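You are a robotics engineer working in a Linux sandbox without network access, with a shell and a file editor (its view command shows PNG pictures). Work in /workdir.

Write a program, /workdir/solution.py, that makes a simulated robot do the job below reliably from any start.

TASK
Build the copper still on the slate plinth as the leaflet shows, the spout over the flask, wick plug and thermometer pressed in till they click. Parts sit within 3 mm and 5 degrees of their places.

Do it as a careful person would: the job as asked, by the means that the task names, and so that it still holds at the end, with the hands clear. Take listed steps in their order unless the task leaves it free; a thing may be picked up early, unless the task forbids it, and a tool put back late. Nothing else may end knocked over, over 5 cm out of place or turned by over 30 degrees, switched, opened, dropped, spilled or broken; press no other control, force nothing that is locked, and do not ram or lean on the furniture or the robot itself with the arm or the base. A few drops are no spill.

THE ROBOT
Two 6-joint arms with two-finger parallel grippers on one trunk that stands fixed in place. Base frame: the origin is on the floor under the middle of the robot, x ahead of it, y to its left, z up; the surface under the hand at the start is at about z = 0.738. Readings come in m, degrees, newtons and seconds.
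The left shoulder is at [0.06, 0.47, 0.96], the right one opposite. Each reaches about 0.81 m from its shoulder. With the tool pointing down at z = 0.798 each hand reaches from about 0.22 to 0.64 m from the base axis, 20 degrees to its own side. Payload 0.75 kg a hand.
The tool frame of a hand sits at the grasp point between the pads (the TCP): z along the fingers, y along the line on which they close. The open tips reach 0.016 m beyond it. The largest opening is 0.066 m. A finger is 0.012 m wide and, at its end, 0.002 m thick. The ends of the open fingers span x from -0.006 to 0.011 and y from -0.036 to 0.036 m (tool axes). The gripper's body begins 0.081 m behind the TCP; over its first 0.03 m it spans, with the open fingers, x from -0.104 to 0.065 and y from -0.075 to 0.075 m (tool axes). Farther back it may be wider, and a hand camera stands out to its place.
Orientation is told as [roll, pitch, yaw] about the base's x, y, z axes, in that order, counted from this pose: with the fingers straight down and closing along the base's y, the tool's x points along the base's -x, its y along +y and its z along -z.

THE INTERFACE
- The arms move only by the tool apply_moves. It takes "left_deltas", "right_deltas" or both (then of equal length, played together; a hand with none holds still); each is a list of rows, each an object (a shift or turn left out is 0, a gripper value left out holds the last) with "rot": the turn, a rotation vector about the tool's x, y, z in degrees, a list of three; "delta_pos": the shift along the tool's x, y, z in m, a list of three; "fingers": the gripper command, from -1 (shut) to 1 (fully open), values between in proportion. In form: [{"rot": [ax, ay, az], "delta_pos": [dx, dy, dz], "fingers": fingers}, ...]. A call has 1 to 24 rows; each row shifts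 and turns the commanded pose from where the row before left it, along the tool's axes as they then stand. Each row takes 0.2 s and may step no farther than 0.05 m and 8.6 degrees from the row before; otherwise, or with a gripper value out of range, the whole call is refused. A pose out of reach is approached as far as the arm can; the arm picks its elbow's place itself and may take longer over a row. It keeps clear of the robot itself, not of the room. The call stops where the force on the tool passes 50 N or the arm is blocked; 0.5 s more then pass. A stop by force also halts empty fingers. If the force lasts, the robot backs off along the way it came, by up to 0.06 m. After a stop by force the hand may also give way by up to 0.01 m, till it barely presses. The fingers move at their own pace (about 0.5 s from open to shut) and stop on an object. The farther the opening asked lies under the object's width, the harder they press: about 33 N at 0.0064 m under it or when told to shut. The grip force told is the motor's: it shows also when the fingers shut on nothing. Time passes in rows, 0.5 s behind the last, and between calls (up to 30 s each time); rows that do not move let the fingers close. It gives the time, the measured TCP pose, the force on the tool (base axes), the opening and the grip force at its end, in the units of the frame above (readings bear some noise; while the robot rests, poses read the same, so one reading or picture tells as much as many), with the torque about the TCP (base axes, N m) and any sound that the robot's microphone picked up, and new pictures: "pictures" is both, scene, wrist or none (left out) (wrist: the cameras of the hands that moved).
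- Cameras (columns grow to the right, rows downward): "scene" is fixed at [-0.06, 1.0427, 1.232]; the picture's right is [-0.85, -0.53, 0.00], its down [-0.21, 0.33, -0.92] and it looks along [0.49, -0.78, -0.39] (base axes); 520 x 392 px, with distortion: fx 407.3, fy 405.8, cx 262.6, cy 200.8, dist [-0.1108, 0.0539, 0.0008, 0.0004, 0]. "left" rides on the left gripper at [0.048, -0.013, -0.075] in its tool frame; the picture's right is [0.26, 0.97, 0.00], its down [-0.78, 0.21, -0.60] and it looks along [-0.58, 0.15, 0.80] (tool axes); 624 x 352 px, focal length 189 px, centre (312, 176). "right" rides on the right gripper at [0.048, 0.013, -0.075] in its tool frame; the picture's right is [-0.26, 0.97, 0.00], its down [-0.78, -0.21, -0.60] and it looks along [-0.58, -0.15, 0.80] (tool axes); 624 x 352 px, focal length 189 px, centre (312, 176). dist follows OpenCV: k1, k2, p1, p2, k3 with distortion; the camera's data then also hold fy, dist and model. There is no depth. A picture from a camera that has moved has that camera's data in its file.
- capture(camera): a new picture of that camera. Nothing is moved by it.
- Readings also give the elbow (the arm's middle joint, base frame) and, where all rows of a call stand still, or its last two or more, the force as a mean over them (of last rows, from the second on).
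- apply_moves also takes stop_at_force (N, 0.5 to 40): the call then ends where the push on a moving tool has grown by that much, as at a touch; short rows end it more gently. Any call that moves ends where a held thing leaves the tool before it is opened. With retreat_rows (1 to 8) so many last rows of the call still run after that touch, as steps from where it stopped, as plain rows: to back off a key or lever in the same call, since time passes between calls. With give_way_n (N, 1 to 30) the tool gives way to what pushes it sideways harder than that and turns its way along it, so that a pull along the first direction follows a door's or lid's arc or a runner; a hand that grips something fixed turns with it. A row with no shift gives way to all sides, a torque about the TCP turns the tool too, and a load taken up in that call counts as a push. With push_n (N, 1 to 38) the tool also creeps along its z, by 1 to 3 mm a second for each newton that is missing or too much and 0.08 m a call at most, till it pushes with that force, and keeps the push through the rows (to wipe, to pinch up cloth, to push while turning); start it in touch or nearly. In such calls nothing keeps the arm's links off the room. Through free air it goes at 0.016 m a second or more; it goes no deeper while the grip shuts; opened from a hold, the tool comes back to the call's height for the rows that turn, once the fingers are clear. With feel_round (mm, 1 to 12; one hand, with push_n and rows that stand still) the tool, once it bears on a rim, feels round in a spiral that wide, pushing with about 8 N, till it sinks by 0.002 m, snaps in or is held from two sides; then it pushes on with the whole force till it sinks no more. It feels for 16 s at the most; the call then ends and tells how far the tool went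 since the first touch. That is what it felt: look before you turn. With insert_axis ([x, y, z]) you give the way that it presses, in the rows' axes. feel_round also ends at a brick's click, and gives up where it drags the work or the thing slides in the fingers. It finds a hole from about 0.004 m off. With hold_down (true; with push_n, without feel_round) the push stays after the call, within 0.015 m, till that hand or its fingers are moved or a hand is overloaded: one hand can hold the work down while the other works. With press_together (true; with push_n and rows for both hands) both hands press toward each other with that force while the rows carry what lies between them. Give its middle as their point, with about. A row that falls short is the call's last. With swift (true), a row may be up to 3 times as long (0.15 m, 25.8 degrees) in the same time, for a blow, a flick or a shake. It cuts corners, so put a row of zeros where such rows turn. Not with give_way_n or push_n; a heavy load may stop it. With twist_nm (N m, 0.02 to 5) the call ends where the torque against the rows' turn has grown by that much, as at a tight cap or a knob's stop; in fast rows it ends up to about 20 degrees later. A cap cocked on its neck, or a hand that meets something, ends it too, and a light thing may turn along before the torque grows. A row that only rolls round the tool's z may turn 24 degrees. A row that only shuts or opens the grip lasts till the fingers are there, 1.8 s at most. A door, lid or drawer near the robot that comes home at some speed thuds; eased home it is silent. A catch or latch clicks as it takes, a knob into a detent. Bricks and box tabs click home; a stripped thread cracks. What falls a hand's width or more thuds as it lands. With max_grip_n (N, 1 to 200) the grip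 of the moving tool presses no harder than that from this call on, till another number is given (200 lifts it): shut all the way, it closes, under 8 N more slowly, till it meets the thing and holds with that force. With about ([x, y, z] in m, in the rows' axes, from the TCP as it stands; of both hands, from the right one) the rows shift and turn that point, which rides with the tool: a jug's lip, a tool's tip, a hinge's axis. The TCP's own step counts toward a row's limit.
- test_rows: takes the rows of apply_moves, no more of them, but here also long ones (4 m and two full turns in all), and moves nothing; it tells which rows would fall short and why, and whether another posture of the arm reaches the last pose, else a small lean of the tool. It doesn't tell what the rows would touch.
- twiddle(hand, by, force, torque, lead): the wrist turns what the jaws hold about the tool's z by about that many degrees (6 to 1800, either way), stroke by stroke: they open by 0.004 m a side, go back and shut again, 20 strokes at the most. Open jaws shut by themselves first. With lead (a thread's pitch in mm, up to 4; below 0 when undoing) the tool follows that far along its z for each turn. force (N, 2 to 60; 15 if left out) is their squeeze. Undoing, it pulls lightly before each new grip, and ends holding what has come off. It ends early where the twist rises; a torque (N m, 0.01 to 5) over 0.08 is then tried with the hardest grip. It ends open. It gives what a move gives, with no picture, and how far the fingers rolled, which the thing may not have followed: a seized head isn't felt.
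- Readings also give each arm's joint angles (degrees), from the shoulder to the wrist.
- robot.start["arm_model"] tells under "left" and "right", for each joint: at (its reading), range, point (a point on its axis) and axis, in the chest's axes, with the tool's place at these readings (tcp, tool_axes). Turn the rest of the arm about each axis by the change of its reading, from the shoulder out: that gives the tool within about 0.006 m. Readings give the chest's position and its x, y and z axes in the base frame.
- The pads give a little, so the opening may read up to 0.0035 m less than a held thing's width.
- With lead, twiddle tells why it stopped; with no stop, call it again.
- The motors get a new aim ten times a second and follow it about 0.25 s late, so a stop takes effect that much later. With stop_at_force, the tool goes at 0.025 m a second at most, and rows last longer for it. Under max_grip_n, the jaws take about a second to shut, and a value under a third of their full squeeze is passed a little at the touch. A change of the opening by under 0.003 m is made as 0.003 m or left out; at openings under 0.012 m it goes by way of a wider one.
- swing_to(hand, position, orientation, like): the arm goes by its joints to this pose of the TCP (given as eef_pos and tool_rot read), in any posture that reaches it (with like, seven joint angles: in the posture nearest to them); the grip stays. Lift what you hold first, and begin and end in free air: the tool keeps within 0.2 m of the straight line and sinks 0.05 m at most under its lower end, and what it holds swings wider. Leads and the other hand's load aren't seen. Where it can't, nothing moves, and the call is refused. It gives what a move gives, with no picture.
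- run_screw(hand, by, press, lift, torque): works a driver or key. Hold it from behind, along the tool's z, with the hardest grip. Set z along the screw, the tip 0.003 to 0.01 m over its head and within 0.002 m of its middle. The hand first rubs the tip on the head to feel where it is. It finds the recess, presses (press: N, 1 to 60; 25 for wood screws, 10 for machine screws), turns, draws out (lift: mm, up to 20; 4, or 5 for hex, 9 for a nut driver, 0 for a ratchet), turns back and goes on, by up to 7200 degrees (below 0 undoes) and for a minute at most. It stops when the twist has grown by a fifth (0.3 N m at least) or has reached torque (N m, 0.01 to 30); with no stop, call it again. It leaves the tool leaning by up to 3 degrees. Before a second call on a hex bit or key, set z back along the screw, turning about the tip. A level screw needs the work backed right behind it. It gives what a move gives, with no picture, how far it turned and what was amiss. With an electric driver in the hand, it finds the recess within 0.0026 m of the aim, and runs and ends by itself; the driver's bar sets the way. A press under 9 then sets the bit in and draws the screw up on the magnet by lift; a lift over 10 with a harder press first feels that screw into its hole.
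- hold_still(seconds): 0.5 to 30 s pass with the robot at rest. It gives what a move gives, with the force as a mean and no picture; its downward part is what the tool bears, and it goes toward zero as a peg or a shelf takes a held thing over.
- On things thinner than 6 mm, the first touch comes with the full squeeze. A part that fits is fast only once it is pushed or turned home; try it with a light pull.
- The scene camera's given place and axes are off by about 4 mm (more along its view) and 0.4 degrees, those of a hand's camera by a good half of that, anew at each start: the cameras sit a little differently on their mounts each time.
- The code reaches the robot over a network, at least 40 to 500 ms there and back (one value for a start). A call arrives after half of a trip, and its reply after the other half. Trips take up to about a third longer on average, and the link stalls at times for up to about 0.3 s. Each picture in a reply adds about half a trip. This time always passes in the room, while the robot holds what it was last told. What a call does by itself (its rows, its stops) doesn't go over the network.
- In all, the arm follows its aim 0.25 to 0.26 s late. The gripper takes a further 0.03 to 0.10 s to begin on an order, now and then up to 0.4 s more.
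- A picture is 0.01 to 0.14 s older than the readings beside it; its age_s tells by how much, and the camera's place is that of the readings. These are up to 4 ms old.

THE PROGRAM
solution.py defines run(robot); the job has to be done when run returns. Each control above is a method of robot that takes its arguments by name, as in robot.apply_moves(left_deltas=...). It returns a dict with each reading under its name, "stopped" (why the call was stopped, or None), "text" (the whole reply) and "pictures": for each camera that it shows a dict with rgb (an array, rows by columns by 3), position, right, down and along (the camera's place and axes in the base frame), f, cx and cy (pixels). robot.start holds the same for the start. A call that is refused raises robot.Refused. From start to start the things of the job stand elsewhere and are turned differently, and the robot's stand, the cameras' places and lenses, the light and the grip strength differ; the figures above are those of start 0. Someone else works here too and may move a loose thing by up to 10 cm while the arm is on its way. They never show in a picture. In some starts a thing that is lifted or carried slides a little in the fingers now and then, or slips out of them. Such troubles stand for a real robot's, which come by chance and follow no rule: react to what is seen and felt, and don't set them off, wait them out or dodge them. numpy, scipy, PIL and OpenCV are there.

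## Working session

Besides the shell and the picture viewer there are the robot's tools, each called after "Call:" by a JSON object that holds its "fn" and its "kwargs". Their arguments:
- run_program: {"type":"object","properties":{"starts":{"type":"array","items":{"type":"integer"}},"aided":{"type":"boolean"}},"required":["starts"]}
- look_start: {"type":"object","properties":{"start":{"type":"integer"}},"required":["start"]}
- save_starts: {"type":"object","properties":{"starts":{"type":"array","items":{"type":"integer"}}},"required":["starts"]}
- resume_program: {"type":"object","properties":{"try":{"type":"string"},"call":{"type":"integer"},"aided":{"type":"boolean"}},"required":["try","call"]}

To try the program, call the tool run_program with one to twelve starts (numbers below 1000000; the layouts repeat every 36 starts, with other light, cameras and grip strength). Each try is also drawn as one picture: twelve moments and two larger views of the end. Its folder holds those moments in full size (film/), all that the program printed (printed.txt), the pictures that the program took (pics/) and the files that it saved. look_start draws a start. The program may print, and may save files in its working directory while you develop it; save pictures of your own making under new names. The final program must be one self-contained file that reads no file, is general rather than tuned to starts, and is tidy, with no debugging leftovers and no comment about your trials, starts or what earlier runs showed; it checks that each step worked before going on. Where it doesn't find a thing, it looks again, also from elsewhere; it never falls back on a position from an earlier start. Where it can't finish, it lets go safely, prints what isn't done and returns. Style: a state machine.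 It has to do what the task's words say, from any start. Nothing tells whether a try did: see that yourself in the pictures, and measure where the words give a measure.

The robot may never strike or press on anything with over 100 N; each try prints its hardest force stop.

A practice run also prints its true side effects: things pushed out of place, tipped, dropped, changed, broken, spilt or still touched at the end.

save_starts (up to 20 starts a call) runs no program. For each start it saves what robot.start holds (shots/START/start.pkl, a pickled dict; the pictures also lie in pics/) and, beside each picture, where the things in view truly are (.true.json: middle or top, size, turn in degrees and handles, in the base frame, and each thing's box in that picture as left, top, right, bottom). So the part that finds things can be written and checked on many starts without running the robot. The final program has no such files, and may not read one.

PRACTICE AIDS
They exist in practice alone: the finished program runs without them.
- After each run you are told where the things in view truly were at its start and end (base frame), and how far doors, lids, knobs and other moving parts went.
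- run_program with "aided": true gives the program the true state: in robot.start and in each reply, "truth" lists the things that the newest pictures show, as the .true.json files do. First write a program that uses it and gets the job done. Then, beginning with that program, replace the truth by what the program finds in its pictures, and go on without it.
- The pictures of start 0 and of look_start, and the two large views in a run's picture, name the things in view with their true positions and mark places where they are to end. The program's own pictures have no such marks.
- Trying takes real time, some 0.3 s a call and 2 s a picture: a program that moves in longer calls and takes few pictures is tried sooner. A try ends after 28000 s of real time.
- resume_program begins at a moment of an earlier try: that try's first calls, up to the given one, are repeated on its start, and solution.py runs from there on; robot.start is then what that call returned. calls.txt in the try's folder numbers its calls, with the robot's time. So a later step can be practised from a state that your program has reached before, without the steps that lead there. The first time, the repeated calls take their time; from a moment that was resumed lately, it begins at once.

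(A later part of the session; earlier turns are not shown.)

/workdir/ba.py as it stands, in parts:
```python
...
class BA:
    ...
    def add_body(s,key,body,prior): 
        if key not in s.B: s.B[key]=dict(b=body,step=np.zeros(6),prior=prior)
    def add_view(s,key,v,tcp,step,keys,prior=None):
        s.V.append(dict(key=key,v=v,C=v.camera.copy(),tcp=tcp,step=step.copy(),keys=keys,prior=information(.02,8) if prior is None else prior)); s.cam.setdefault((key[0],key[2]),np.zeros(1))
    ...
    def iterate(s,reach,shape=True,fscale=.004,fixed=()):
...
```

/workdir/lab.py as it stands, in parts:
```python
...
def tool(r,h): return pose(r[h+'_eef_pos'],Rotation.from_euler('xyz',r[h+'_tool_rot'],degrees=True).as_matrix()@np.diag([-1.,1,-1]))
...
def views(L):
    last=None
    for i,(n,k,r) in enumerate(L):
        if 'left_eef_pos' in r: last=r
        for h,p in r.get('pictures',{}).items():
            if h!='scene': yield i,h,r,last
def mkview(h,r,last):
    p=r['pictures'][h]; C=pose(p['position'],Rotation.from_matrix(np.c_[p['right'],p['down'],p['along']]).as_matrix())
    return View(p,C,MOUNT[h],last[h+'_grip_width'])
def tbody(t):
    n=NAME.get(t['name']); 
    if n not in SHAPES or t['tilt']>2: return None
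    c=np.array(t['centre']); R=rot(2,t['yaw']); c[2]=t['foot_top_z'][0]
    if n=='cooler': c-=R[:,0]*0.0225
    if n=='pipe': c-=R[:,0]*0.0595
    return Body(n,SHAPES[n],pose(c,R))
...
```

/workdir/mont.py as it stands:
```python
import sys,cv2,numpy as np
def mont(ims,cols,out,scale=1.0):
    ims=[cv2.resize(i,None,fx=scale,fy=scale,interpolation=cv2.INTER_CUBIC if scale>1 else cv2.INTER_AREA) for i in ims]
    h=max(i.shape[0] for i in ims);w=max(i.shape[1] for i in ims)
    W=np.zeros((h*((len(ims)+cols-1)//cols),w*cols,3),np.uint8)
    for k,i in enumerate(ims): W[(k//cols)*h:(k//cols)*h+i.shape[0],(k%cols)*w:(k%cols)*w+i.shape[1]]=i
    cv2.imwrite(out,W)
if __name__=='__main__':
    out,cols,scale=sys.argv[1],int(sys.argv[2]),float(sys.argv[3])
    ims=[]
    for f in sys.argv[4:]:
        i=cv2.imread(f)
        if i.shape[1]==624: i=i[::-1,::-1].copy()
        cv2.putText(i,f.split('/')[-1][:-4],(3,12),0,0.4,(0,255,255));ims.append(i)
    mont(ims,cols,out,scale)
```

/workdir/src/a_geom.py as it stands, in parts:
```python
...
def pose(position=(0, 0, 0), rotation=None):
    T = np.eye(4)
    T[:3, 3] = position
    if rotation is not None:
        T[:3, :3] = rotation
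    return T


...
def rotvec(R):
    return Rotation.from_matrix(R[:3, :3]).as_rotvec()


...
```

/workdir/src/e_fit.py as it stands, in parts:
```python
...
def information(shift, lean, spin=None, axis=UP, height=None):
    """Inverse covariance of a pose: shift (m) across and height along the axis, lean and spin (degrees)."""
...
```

View /workdir/v/m.png

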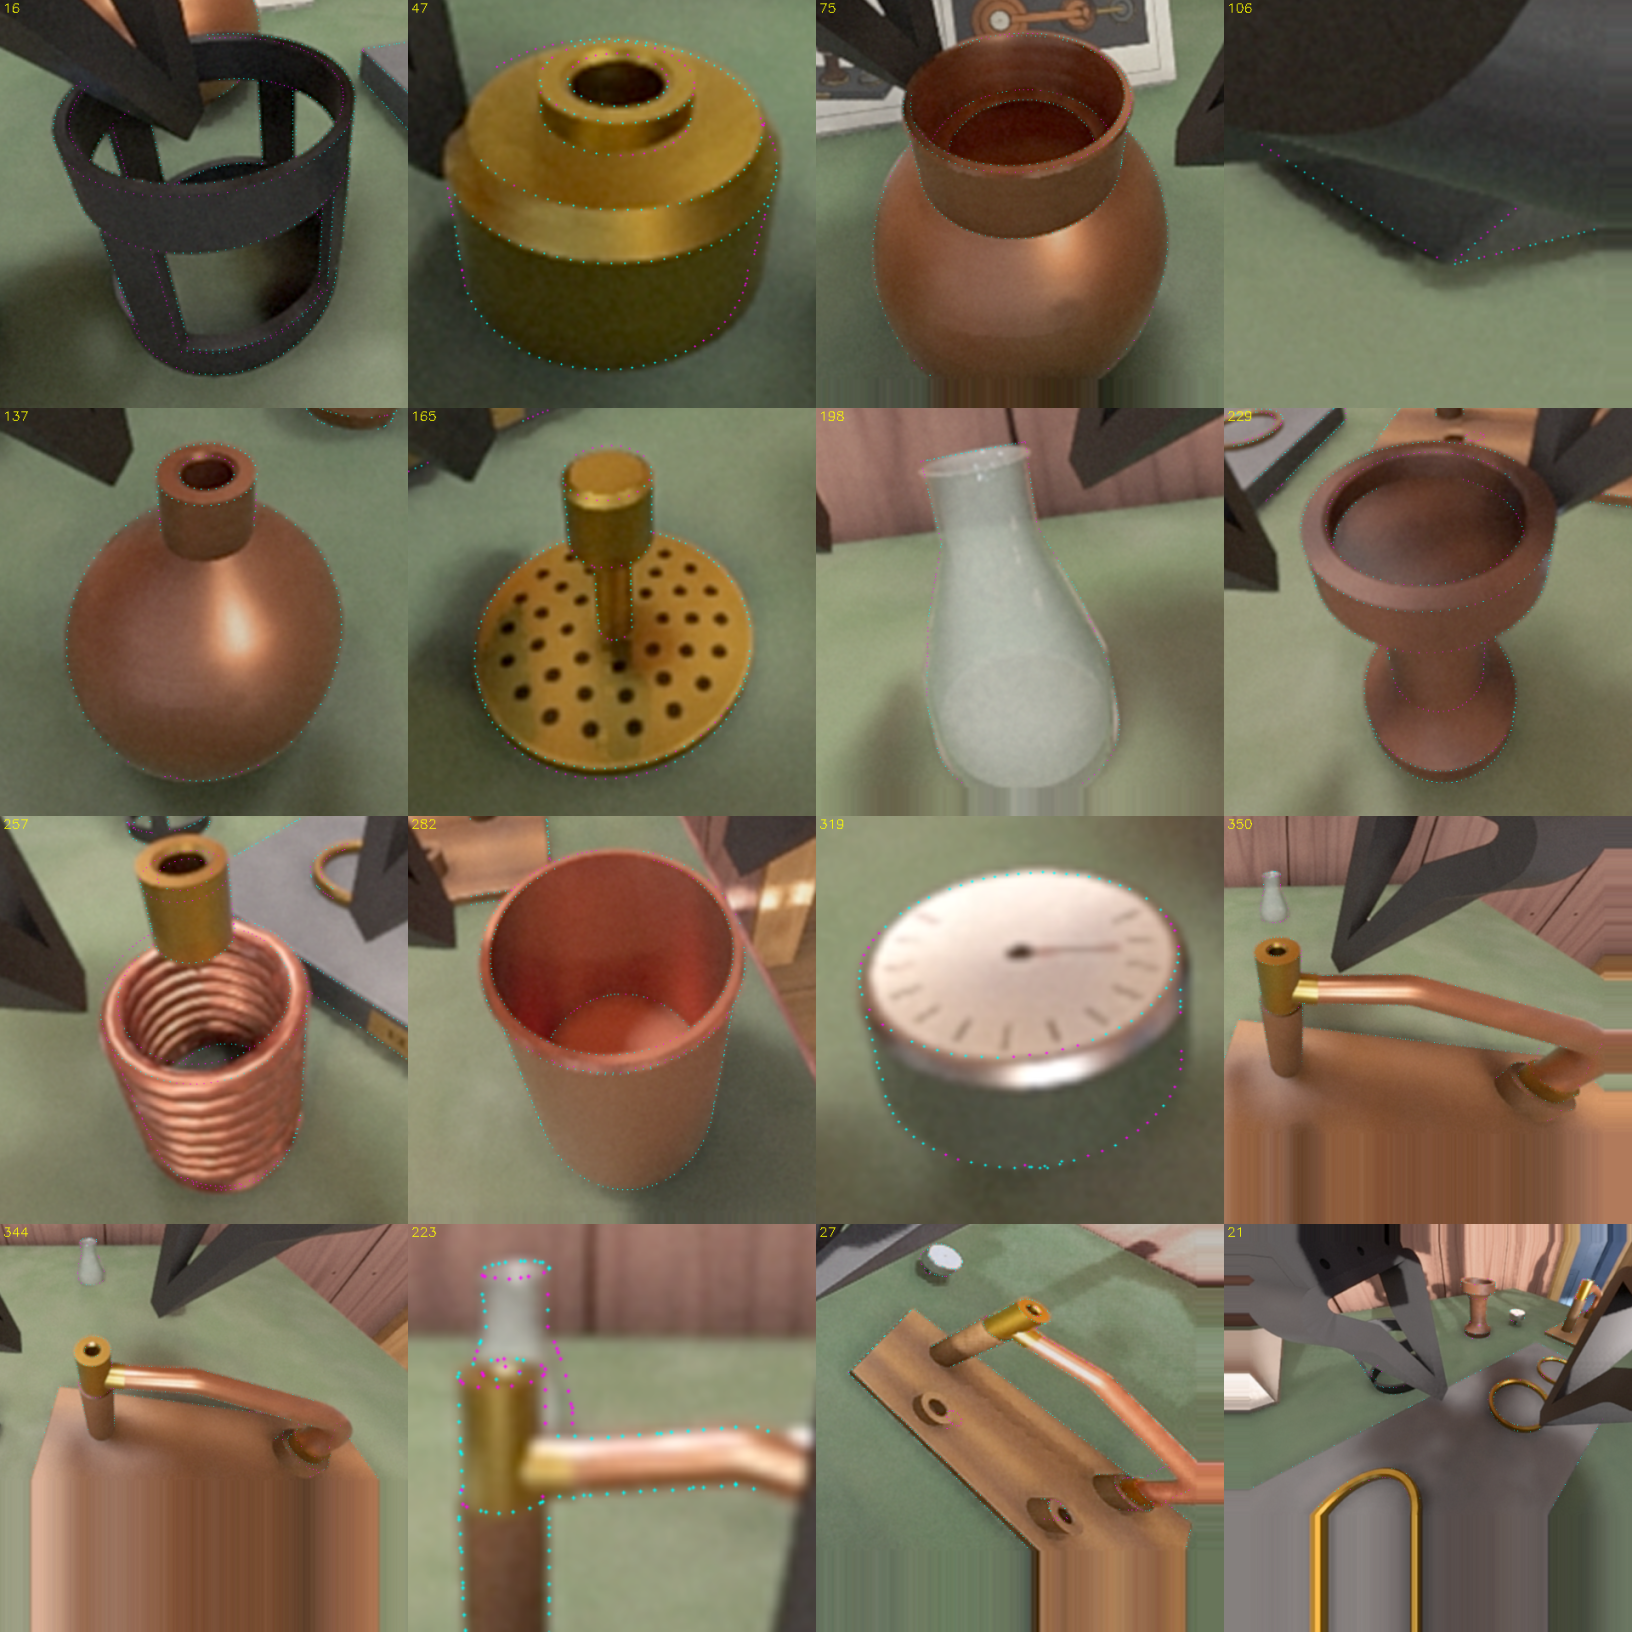

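```bash
cd /workdir && cat > em.py <<'E'
from lab import *
SH={'left':np.array([.06,.47,.96]),'right':np.array([.06,-.47,.96])}
def qread(h,r):
    a=r[h+'_joint angles'];s=-1 if h=='left' else 1
    return np.array([s*a[0],a[1],a[3],s*a[4],a[5],s*a[6]])
def chain(h,q):
    A=rot(2,q[0]); U=A@rot(1,q[1]); F=A@rot(1,q[1]+q[2]); G=F@rot(2,q[3]); W=G@rot(1,q[4]); R=W@rot(2,q[5])
    e=SH[h]+U@[.06,0,.3]; w=e+F[:,2]*.3; p=w+R[:,2]*.1998
    return pose(p,R),np.array([SH[h],SH[h],e,w,w,w]),np.array([UP,A[:,1],A[:,1],F[:,2],G[:,1],R[:,2]]),(e,w,p,R)
D=pickle.load(open('ba1_cams.pkl','rb'))
for run in ('010','005'):
  for h in SH:
    rows=[]
    for key,Ct,Cr,st,r in D:
        if not key[0].startswith(run) or key[2]!=h: continue
        q=qread(h,r); T,pts,ax,(e,w,p,R)=chain(h,q); c=Cr[:3,3]
        err=np.r_[(Ct[:3,3]-c)*1e3,np.degrees(rotvec(Ct[:3,:3]@Cr[:3,:3].T))]
        J=np.vstack([np.cross(ax,c-pts).T*17.453,ax.T])
        ms=[(1,0.8,(SH[h]+e)/2),(2,.7,(e+w)/2),(6,.9,w+R[:,2]*.07-R[:,0]*.01)]
        tau=np.array([sum(np.cross(x-pts[j],[0,0,-9.8*m])@ax[j] for k,m,x in ms if k>=j) for j in range(6)])
        rows.append((key[1],err,J,tau,Cr[:3,:3],q,r[h+'_finger_force']>5 and r[h+'_grip_width']>.003))
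    Wt=np.r_[1,1,1,4,4,4.]
    for name in ('offsets','+mount','+sag','+base'):
        X=[]
        for i,err,J,tau,Rc,q,held in rows:
            x=[J]
            if name!='offsets': x.append(np.block([[Rc,0*Rc],[0*Rc,Rc*.15]])*.5)
            if name in('+sag','+base'): x.append((J*tau)[:,1:]*.5)
            if name=='+base': x.append(np.vstack([np.eye(3),np.zeros((3,3))]))
            X.append(np.hstack(x)*Wt[:,None])
        X=np.array(X); Y=np.array([r[1]*Wt for r in rows]); w=np.ones(len(X))
        for it in range(6):
            Xw=(X*w[:,None,None]).reshape(-1,X.shape[2]); b=np.linalg.solve(Xw.T@Xw+np.eye(X.shape[2])*.3,Xw.T@(Y*w[:,None]).ravel()); res=Y-X@b; w=1/np.sqrt(1+(res**2).sum(1)/20)
        res/=Wt
        print(run,h,len(rows),name,'mad',1.48*np.median(np.abs(res),0),'b',b)
    if run=='010':
        print('joint residuals');
        Jr=np.array([np.linalg.lstsq(r[2]*Wt[:,None],x*Wt,rcond=None)[0] for r,x in zip(rows,res)]); print(1.48*np.median(np.abs(Jr),0))
        if h=='left':
            for r,x,j in list(zip(rows,res,Jr))[:24]: print(r[0],int(r[6]),r[5].round(),x,j)
E
python em.py
```

```text
010 left 57 offsets mad [1.9  2.64 2.09 0.28 0.32 0.3 ] b [-2.   -0.36  0.85  4.51 -2.87 -0.47]
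010 left 57 +mount mad [1.79 2.84 1.79 0.33 0.34 0.2 ] b [-1.7   0.02  0.49  4.03 -2.82  0.12 -3.54  0.18 -4.64 -2.17  2.39  2.35]
010 left 57 +sag mad [1.81 2.83 1.36 0.27 0.38 0.21] b [-1.7  -1.13  1.52  4.02 -2.9   0.12 -3.54 -2.22 -1.6  -1.97  2.55  2.47  0.25 -0.59  0.25  2.2  -0.04]
010 left 57 +base mad [1.65 1.72 1.2  0.36 0.36 0.2 ] b [-1.09  0.49 -0.12  4.01 -3.16  0.73 -0.08  0.86  0.78 -0.62  0.81  0.66  0.06 -0.17  0.02  3.11 -0.03 -9.02 -3.23  2.8 ]
joint residuals
[0.3  0.32 0.37 0.66 0.51 0.57]
0 0 [-50.   4.  81.  -0.  96. -50.] [-3.99 -4.52  0.6   1.2   0.05  0.26] [-1.12  0.56 -0.86  0.72  1.25 -1.32]
3 0 [-35.  22.  89.  -0.  49.  -0.] [-2.69  2.3   2.12 -0.01 -0.08  0.02] [ 0.03 -0.81  0.87  0.04 -0.13 -0.01]
4 0 [-35.  23.  88.  -0.  49.   0.] [-1.15  0.13  0.34 -0.15 -0.34 -0.  ] [-0.09 -0.36  0.5   0.13 -0.51 -0.14]
10 0 [-35.  31.  94.  -0.  35.   0.] [-0.32  0.47 -0.62 -0.01 -0.26  0.03] [-0.02 -0.1   0.32  0.25 -0.44 -0.2 ]
16 0 [-35.  35.  95.   0.  29.   0.] [ 0.63 -0.02  0.43  0.04 -0.06  0.01] [ 0.02  0.01 -0.13  0.13  0.1  -0.08]
18 0 [-36.  35.  96.   0.  28.   0.] [ 0.48  0.17  0.25  0.07 -0.03 -0.  ] [ 0.03  0.01 -0.09  0.12  0.09 -0.05]
19 0 [-35.  22.  86.  -0.  53.  -0.] [-1.51 -0.9  -1.15  0.15 -0.19 -0.03] [-0.27 -0.09  0.37  0.37 -0.34 -0.38]
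20 0 [-49.  33.  60.  -0.  68.   0.] [-1.3  -1.16 -0.32  0.36 -0.24  0.11] [-0.3   0.08 -0.09  0.57  0.13 -0.46]
31 0 [-35.  36.  95.  -0.  30.   0.] [ 0.68 -0.24  0.83  0.03 -0.05  0.05] [ 0.01 -0.01 -0.19  0.14  0.18 -0.14]
34 0 [-15.  31.  81.  -0.  48.   0.] [-0.21  2.03 -0.51 -0.63 -0.55 -0.02] [ 0.35 -0.39  0.8  -0.76 -1.1   0.7 ]
35 0 [-15.  31.  81.  -0.  48.   0.] [ 0.83  1.98 -0.03 -0.65 -0.42 -0.05] [ 0.39 -0.18  0.35 -0.86 -0.73  0.82]
47 0 [-15.  44.  85.  -1.  31.   1.] [ 2.02 -5.29  1.85 -2.7  -0.39  6.26] [ 0.19 -0.27  0.24 -0.68 -1.09 -5.98]
50 0 [-15.  30.  79.  -1.  52.   0.] [ 0.98  0.41  1.91  0.08 -0.18 -0.16] [ 0.04 -0.03 -0.34  0.07  0.22  0.19]
51 0 [-50.  33.  60.   1.  68.  -0.] [ 0.52 -0.1  -0.65  0.41 -0.16  0.17] [-0.06  0.22 -0.27  0.47  0.26 -0.26]
65 0 [-29.  41.  51.   0.  68.  -0.] [ 1.74  0.05  1.93  0.06 -0.04 -0.13] [ 0.07  0.42 -1.13 -0.    0.7   0.22]
66 0 [-29.  41.  51.   0.  68.  -0.] [ 1.55 -1.03  2.42  0.14  0.08 -0.25] [-0.04  0.63 -1.59 -0.    1.11  0.23]
69 0 [-29.  45.  62.   0.  53.  -0.] [ 1.47 -0.31  1.21 -0.04 -0.17 -0.19] [ 0.03  0.17 -0.56 -0.04  0.23  0.25]
75 0 [-29.  48.  64.   0.  48.  -0.] [ 0.35 -1.47  0.12 -0.03 -1.01  0.25] [-0.23 -0.27  0.47  0.79 -1.1  -0.83]
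77 1 [-29.  48.  64.  -0.  49.  -0.] [ 0.91  2.59  1.44 -0.86 -0.6  -0.47] [ 0.4  -0.67  1.02 -0.98 -1.29  1.31]
78 1 [-29.  42.  48.   0.  71.  -0.] [ 0.81  0.56  0.62 -0.02 -0.19 -0.36] [ 0.07  0.03 -0.18 -0.07 -0.03  0.46]
90 1 [-28.  48.  64.   0.  48.  -0.] [-1.06 -1.09 -0.03  0.   -1.1   0.03] [-0.28 -0.59  1.13  0.82 -1.5  -0.66]
93 0 [-26.  17. 100.  -0.  43.   0.] [-0.54  0.97 -0.02 -0.36 -0.35 -0.02] [ 0.14 -0.33  0.52 -0.31 -0.66  0.32]
94 0 [-26.  17. 100.  -0.  43.  -0.] [-1.79  1.4  -0.63 -0.33 -0.44 -0.08] [ 0.1  -0.53  0.94 -0.23 -0.96  0.3 ]
100 0 [-26.  26. 105.  -1.  29.   1.] [ 1.87  0.76  0.07 -0.28  0.4  -0.22] [ 0.35  0.28 -0.5  -1.21  0.47  1.44]
010 right 47 offsets mad [2.08 1.38 1.54 0.24 0.45 0.28] b [-0.67  0.78 -1.23  0.76  1.88 -1.66]
010 right 47 +mount mad [1.97 1.53 1.25 0.24 0.3  0.21] b [-0.39  0.43 -0.82  0.4   1.8  -1.16 -2.55  1.88  4.38  1.54  1.99  1.81]
010 right 47 +sag mad [1.91 1.45 1.64 0.26 0.32 0.22] b [-0.39  0.89 -1.08  0.4   1.81 -1.16 -2.67  2.79  2.75  1.27  2.07  1.88 -0.09  0.12 -0.3  -0.73 -0.02]
010 right 47 +base mad [1.63 1.2  1.56 0.17 0.28 0.2 ] b [-0.08  0.54 -0.26  0.39  1.62 -0.84  1.26  0.81  2.8   1.44  1.12  0.56 -0.05 -0.11 -0.03 -1.   -0.02  3.88 -3.01  1.02]
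joint residuals
[0.27 0.33 0.54 0.62 0.56 0.65]
005 left 15 offsets mad [2.07 1.88 0.98 0.14 0.24 0.24] b [ 1.39 -0.07 -0.69 -3.27  1.82  3.91]
005 left 15 +mount mad [1.76 1.75 1.1  0.16 0.29 0.2 ] b [ 1.2  -0.11 -0.56 -3.05  1.75  3.6   1.84  1.6   0.47  0.61 -1.96 -1.43]
005 left 15 +sag mad [1.38 1.75 1.16 0.19 0.19 0.2 ] b [ 1.2  -0.06 -0.85 -3.05  1.68  3.59  1.76  1.72  0.6   0.72 -1.94 -1.4  -0.02  0.21 -0.17  0.46 -0.01]
005 left 15 +base mad [1.57 1.29 1.28 0.15 0.22 0.21] b [ 0.89 -0.24 -0.36 -3.07  1.49  3.29  0.7   1.4   0.25  0.49 -1.69 -1.07 -0.01  0.11 -0.14  0.56 -0.01  3.16  1.41  0.52]
005 right 16 offsets mad [1.99 2.14 2.39 0.28 0.27 0.14] b [ 0.48  0.62 -0.86 -1.39  0.38 -4.09]
005 right 16 +mount mad [1.36 1.75 1.02 0.17 0.25 0.15] b [ 0.35  0.09 -0.13 -1.34  0.12 -4.2   3.63  3.53  4.36  1.76 -0.56 -1.39]
005 right 16 +sag mad [1.38 1.81 1.04 0.17 0.25 0.15] b [ 0.35  0.21 -0.13 -1.33  0.09 -4.21  3.53  3.44  4.15  1.59 -0.59 -1.4  -0.03 -0.01  0.01  0.5  -0.01]
005 right 16 +base mad [1.48 1.71 1.02 0.15 0.24 0.14] b [ 0.34  0.16 -0.11 -1.34 -0.06 -4.23  2.75  3.27  3.87  1.39 -0.56 -1.25 -0.03  0.11  0.07  0.56 -0.01  0.44  1.07  0.59]
```

```bash
cd /workdir && cat exp/e2.py && cat > em2.py <<'E'
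from ba import *
exec(open('em.py').read().split("D=pickle")[0].split('from lab import *')[1])
run='007_start7'; L=pickle.load(open(f'runs/{run}/log.pkl','rb')); R=pickle.load(open(f'ba0_{run}.pkl','rb')); e=R[run,48,'left']; A=BA(); M=[]
for i,h,r,last in views(L):
    if i==0 or i>97: continue
    keys=[]
    for t in e['T']:
        b=tbody(t)
        if b is None: continue
        k=(run,b.name); keys.append(k); A.add_body(k,b,information(.0005,.05,.4 if b.name in('plinth','cooler','stove','pipe','holder') else .01,height=.0003))
    A.add_view((run,i,h),mkview(h,r,last),tool(last,h)[:3,3],e['step'],keys); M.append(last)
for r in (8,6,4,3,2.5,2.5): A.iterate(r,False)
for w,r in zip(A.V,M):
    q=qread('left',r); T,pts,ax,_=chain('left',q); Ct,Cr=w['v'].camera,w['C']; c=Cr[:3,3]
    err=np.r_[(Ct[:3,3]-c)*1e3,np.degrees(rotvec(Ct[:3,:3]@Cr[:3,:3].T))]; J=np.vstack([np.cross(ax,c-pts).T*17.453,ax.T])
    print(w['key'][1],q,w['step'][:3]*1e3,np.linalg.solve(J,err))
E
python em2.py
```

```text
def run(robot):
    b=Bot(robot)
    print(str(robot.start['truth'])[:600])
    T=truth(b)
    z0=T['slate plinth']['foot_top_z'][0]
    b.go('right',[0.25,-0.40,1.02],ori(0,0))
    for h,names in (('left',['black stove ring','brass burner','copper boiler','copper column','onion dome','cooling coil','slate plinth']),('right',['brass sieve','receiving flask','copper cooler','wick plug','swan neck pipe','round thermometer','wooden pillar','slate plinth'])):
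        for n in names:
            t=T[n]; c=np.array(t['centre']); top=t['foot_top_z'][1]
            az=azim(h,c); d=np.hypot(*(c-SH[h])[:2])
            pitch=max(0,(d-0.5)*200)
            hi=np.r_[c[:2],z0+0.15]
            b.go(h,hi,ori(az,pitch),pics='wrist'); print(n,len(b.log))
            b.go(h,np.r_[c[:2],top+0.025],ori(az,pitch),pics='wrist')
            b.go(h,hi,ori(az,pitch))
        b.go(h,[0.25,0.40 if h=='left' else -0.4,1.02],ori(0,0))
    b.save()
reach 8 weight 21144 rms 1.08
reach 6 weight 20939 rms 0.84
reach 4 weight 20057 rms 0.67
reach 3 weight 18904 rms 0.569
reach 2.5 weight 17985 rms 0.506
reach 2.5 weight 18002 rms 0.506
2 [-45.7  27.1  89.4   0.1  38.2   0.2] [ 0.86 -4.28 -2.46] [ 0.19  0.06 -1.32  0.26  3.38  1.27]
11 [-45.7  27.2  88.5  -0.1  40.2   0.2] [ 0.52 -3.9  -2.38] [ 0.2   0.11 -1.31  0.21  3.13  1.27]
16 [-45.7  26.7  87.3  -0.1  42.5   0.3] [ 0.69 -3.93 -2.3 ] [ 0.17  0.14 -1.31  0.28  3.12  1.18]
22 [-45.7  26.7  87.6  -0.1  40.7   0.2] [ 0.32 -3.71 -2.39] [ 0.21  0.2  -1.47  0.15  3.26  1.35]
27 [-45.7  27.4  88.6  -0.1  38.5   0.2] [ 0.67 -4.22 -2.3 ] [ 0.22  0.05 -1.23  0.19  3.16  1.35]
32 [-45.7  28.7  89.6  -0.1  36.2   0.2] [ 0.62 -4.19 -2.27] [ 0.26  0.   -1.14  0.02  3.08  1.49]
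37 [-45.7  30.1  90.5  -0.   33.9   0.1] [ 0.78 -4.21 -2.01] [ 0.24 -0.04 -1.04  0.03  3.02  1.45]
43 [-45.7  30.1  90.4  -0.1  35.6   0.2] [ 0.6  -4.27 -2.1 ] [ 0.26 -0.02 -1.05  0.03  2.98  1.45]
48 [-45.7  29.   89.6  -0.1  37.8   0.1] [ 0.76 -4.33 -2.14] [ 0.24 -0.   -1.07  0.1   3.01  1.37]
54 [-44.7  29.2  86.6  -0.9  39.1   1.7] [ 0.63 -3.77 -2.37] [ 0.18  0.14 -1.41  0.28  3.3   1.22]
60 [-45.5  29.2  88.8  -0.3  38.3   0.4] [ 0.74 -4.13 -2.07] [ 0.22  0.04 -1.13  0.15  3.02  1.32]
65 [-46.9  27.3  91.8   0.8  37.1  -1.6] [ 0.58 -4.27 -2.32] [ 0.23 -0.01 -1.1   0.12  3.04  1.35]
71 [-46.   27.4  89.5   0.1  38.   -0.2] [ 0.35 -3.99 -2.49] [ 0.23  0.08 -1.32  0.13  3.2   1.37]
77 [-44.6  27.3  91.8  -1.   37.2   1.9] [ 0.88 -3.92 -2.17] [ 0.19  0.02 -1.13  0.29  3.05  1.17]
83 [-45.5  27.3  89.5  -0.2  38.    0.3] [ 0.63 -4.17 -2.32] [ 0.23  0.05 -1.23  0.15  3.15  1.38]
88 [-46.8  29.3  86.    0.7  39.5  -1.5] [ 0.4  -4.05 -2.09] [ 0.22  0.13 -1.3   0.1   3.14  1.42]
94 [-46.   29.3  88.6   0.1  38.4  -0.1] [ 0.48 -4.39 -2.09] [ 0.27  0.03 -1.11  0.04  3.    1.46]
```

```bash
cd /workdir
cat > lay.py <<'E'
import json,glob,numpy as np
def layout(s):
    T={}
    for f in glob.glob(f'/workdir/shots/{s}/pics/*.true.json'):
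        for t in json.load(open(f))['things']: T[t['name']]=t
    return T
E
python - <<'E'
from lay import *
SH=np.array([[.06,.47],[.06,-.47]])
for s in range(36):
    T=layout(s); p=T['slate plinth']; c=np.array(p['centre'][:2]); a=np.radians(p['yaw']); u=np.array([np.cos(a),np.sin(a)])
    d=lambda x:'%3d/%3d'%tuple(np.linalg.norm(SH-x,axis=1)*100)
    o=' '.join(d(c+u*x) for x in(-.085,.035,.1075))
    print('%2d yaw%5d'%(s,p['yaw']),o,'|',' '.join(n[:2]+(d(np.array(T[k]['centre'][:2])) if k in T else '  ?    ') for n,k in(('wick','wick plug'),('therm','round thermometer'),('pipe','swan neck pipe'),('sieve','brass sieve'),('burner','brass burner'),('flask','receiving flask'),('dome','onion dome'))),T.get('wick plug',{}).get('tilt'),[k for k in ('copper boiler','black stove ring','copper column','wooden pillar','copper cooler','cooling coil','pipe holder','leaflet') if k not in T])
E
```

```text
 0 yaw  -83  46/ 76  55/ 67  61/ 62 | wi 80/ 58 th 74/ 70 pi 84/ 65 si 50/ 90 bu 41/ 64 fl 86/ 40 do 25/ 90 90 ['pipe holder', 'leaflet']
 1 yaw  -81  55/ 57  66/ 49  73/ 45 | wi 95/ 54 th 83/ 56 pi 94/ 39 si 44/ 54 bu 19/ 81 fl 88/ 53 do 41/ 73 90 ['leaflet']
 2 yaw   18  72/ 60  77/ 72  81/ 79 | wi102/ 65 th 79/ 44 pi 90/ 52 si 64/ 75 bu 64/ 85 fl 97/ 58 do 44/ 96 90 ['leaflet']
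 3 yaw   12  76/ 59  82/ 70  86/ 77 | wi105/ 49 th101/ 35 pi 96/ 52 si 46/ 60 bu 58/ 80 fl 91/ 36 do 35/ 74 90 ['leaflet']
 4 yaw  -90  48/ 63  58/ 53  64/ 47 | wi 96/ 36 th 80/ 52 pi 86/ 39 si 55/ 42 bu 31/ 85 fl 65/ 34 do 32/ 72 84 ['pipe holder']
 5 yaw  -97  62/ 69  70/ 60  75/ 55 | wi 95/ 54 th 97/ 29 pi 90/ 41 si 57/ 48 bu 48/ 63 fl 83/ 29 do 28/ 95 90 ['leaflet']
 6 yaw   -4  61/ 75  71/ 83  78/ 88 | wi 55/ 62 th100/ 59 pi 92/ 64 si 52/ 55 bu 30/ 95 fl 79/ 34 do 29/ 86 90 ['pipe holder', 'leaflet']
 7 yaw   86  68/ 59  60/ 68  55/ 74 | wi 92/ 61 th 85/ 60 pi 92/ 46 si 37/ 81 bu 47/ 62 fl108/ 55 do 30/ 89 90 ['pipe holder', 'leaflet']
 8 yaw  -93  59/ 64  68/ 55  74/ 50 | wi 79/ 62 th 65/ 43 pi 98/ 45 si 40/ 80 bu 46/ 60 fl102/ 69 do 47/ 81 90 ['leaflet']
 9 yaw  -47  72/ 61  84/ 63  92/ 65 | wi 99/ 55 th103/ 52 pi 99/ 48 si 63/ 51 bu 37/ 85 fl 83/ 35 do 51/ 57 90 ['leaflet']
10 yaw -178  59/ 76  51/ 68  46/ 65 | wi 58/ 46 th 65/ 61 pi 85/ 64 si 38/ 90 bu 27/ 79 fl 80/ 37 do 19/ 86 90 ['pipe holder']
11 yaw -105  66/ 59  74/ 49  79/ 44 | wi 96/ 23 th 98/ 48 pi 97/ 58 si 45/ 58 bu 56/ 48 fl 92/ 34 do 33/ 75 90 ['leaflet']
12 yaw  -94  54/ 65  63/ 55  69/ 50 | wi 81/ 29 th 86/ 35 pi 95/ 54 si 75/ 69 bu 34/ 71 fl 57/ 46 do 47/ 56 90 ['leaflet']
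13 yaw -114  65/ 62  71/ 51  75/ 45 | wi 96/ 59 th 93/ 63 pi100/ 50 si 39/ 67 bu 48/ 68 fl 68/ 36 do 53/ 77 90 ['leaflet']
14 yaw   -2  70/ 48  77/ 57  82/ 63 | wi102/ 56 th 70/ 38 pi 97/ 50 si 49/ 64 bu 54/ 48 fl 89/ 37 do 58/ 80 90 ['leaflet']
15 yaw  180  72/ 70  63/ 61  59/ 57 | wi 77/ 51 th 82/ 60 pi 95/ 56 si 39/ 69 bu 50/ 52 fl 81/ 39 do 51/ 86 90 ['leaflet']
16 yaw  172  74/ 63  65/ 56  60/ 52 | wi 92/ 33 th 95/ 52 pi 99/ 41 si 61/ 41 bu 47/ 64 fl 74/ 27 do 26/ 85 129 ['leaflet']
17 yaw -176  84/ 72  76/ 61  72/ 55 | wi 85/ 49 th101/ 64 pi 99/ 55 si 49/ 90 bu 59/ 65 fl 99/ 39 do 41/ 88 90 ['leaflet']
18 yaw  -90  59/ 58  69/ 49  76/ 45 | wi 86/ 50 th 80/ 57 pi 92/ 38 si 45/ 55 bu 69/ 34 fl104/ 33 do 22/ 83 90 ['pipe holder']
19 yaw   30  79/ 57  81/ 69  84/ 76 | wi 97/ 63 th105/ 36 pi 99/ 50 si 52/ 63 bu 60/ 51 fl105/ 63 do 45/ 88 90 ['leaflet']
20 yaw    3  72/ 58  79/ 68  84/ 75 | wi 77/ 31 th 97/ 47 pi101/ 51 si 63/ 52 bu 68/ 45 fl 83/ 51 do 38/ 79 90 ['leaflet']
21 yaw -157  83/ 77  78/ 65  75/ 58 | wi 63/ 55 th 90/ 30 pi100/ 44 si 37/ 82 bu 39/ 64 fl106/ 62 do 28/ 82 90 ['pipe holder', 'leaflet']
22 yaw  -90  61/ 55  71/ 46  77/ 42 | wi 78/ 62 th102/ 48 pi 96/ 41 si 56/ 47 bu 49/ 89 fl 92/ 19 do 29/ 80 90 ['leaflet']
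23 yaw  -78  43/ 71  53/ 62  59/ 57 | wi 61/ 40 th101/ 58 pi 92/ 56 si 29/ 82 bu 40/ 62 fl 66/ 46 do 23/ 78 90 ['pipe holder']
24 yaw    0  55/ 66  64/ 73  69/ 78 | wi 84/ 50 th 73/ 66 pi 85/ 54 si 35/ 74 bu 52/ 55 fl 64/ 54 do 28/ 98 90 []
25 yaw  -97  71/ 57  80/ 49  86/ 45 | wi103/ 43 th 82/ 36 pi106/ 49 si 62/ 47 bu 61/ 87 fl113/ 69 do 42/ 71 90 ['leaflet']
26 yaw  -82  56/ 59  67/ 51  74/ 47 | wi 72/ 59 th 99/ 23 pi 97/ 55 si 49/ 52 bu 20/ 86 fl 57/ 42 do 39/ 88 90 ['pipe holder']
27 yaw  -86  65/ 56  76/ 49  82/ 45 | wi 77/ 61 th 82/ 57 pi102/ 51 si 54/ 53 bu 68/ 41 fl 94/ 38 do 50/ 64 90 ['leaflet']
28 yaw  142  95/ 69  83/ 64  76/ 61 | wi 75/ 32 th 86/ 40 pi107/ 58 si 56/ 53 bu 76/ 45 fl 95/ 40 do 69/ 75 90 ['leaflet']
29 yaw  -29  77/ 58  88/ 64  95/ 68 | wi 80/ 31 th 69/ 48 pi102/ 49 si 64/ 45 bu 43/ 83 fl 76/ 40 do 32/ 82 90 ['leaflet']
30 yaw  -95  61/ 66  69/ 57  75/ 52 | wi 78/ 66 th103/ 62 pi 94/ 49 si 61/ 50 bu 54/ 95 fl100/ 72 do 34/ 88 90 ['pipe holder', 'leaflet']
31 yaw  -86  49/ 76  57/ 66  63/ 61 | wi 59/ 42 th 62/ 75 pi 87/ 70 si 41/ 63 bu 37/ 74 fl 89/ 50 do 35/ 94 90 []
32 yaw -169  74/ 73  67/ 63  63/ 57 | wi 95/ 54 th100/ 52 pi 91/ 44 si 44/ 59 bu 49/ 76 fl 54/ 53 do 31/ 86 90 ['pipe holder']
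33 yaw  -85  66/ 64  76/ 57  82/ 53 | wi 88/ 62 th 88/ 25 pi 99/ 49 si 57/ 50 bu 49/ 68 fl 97/ 27 do 36/ 77 90 ['leaflet']
34 yaw  -91  60/ 67  68/ 58  74/ 53 | wi 78/ 33 th 66/ 44 pi 93/ 53 si 71/ 84 bu 33/ 70 fl 87/ 39 do 45/ 89 90 ['pipe holder']
35 yaw  -86  54/ 67  64/ 58  70/ 53 | wi 80/ 54 th 89/ 65 pi 95/ 53 si 73/ 72 bu 37/ 72 fl 54/ 52 do 27/ 91 90 ['pipe holder', 'leaflet']
```

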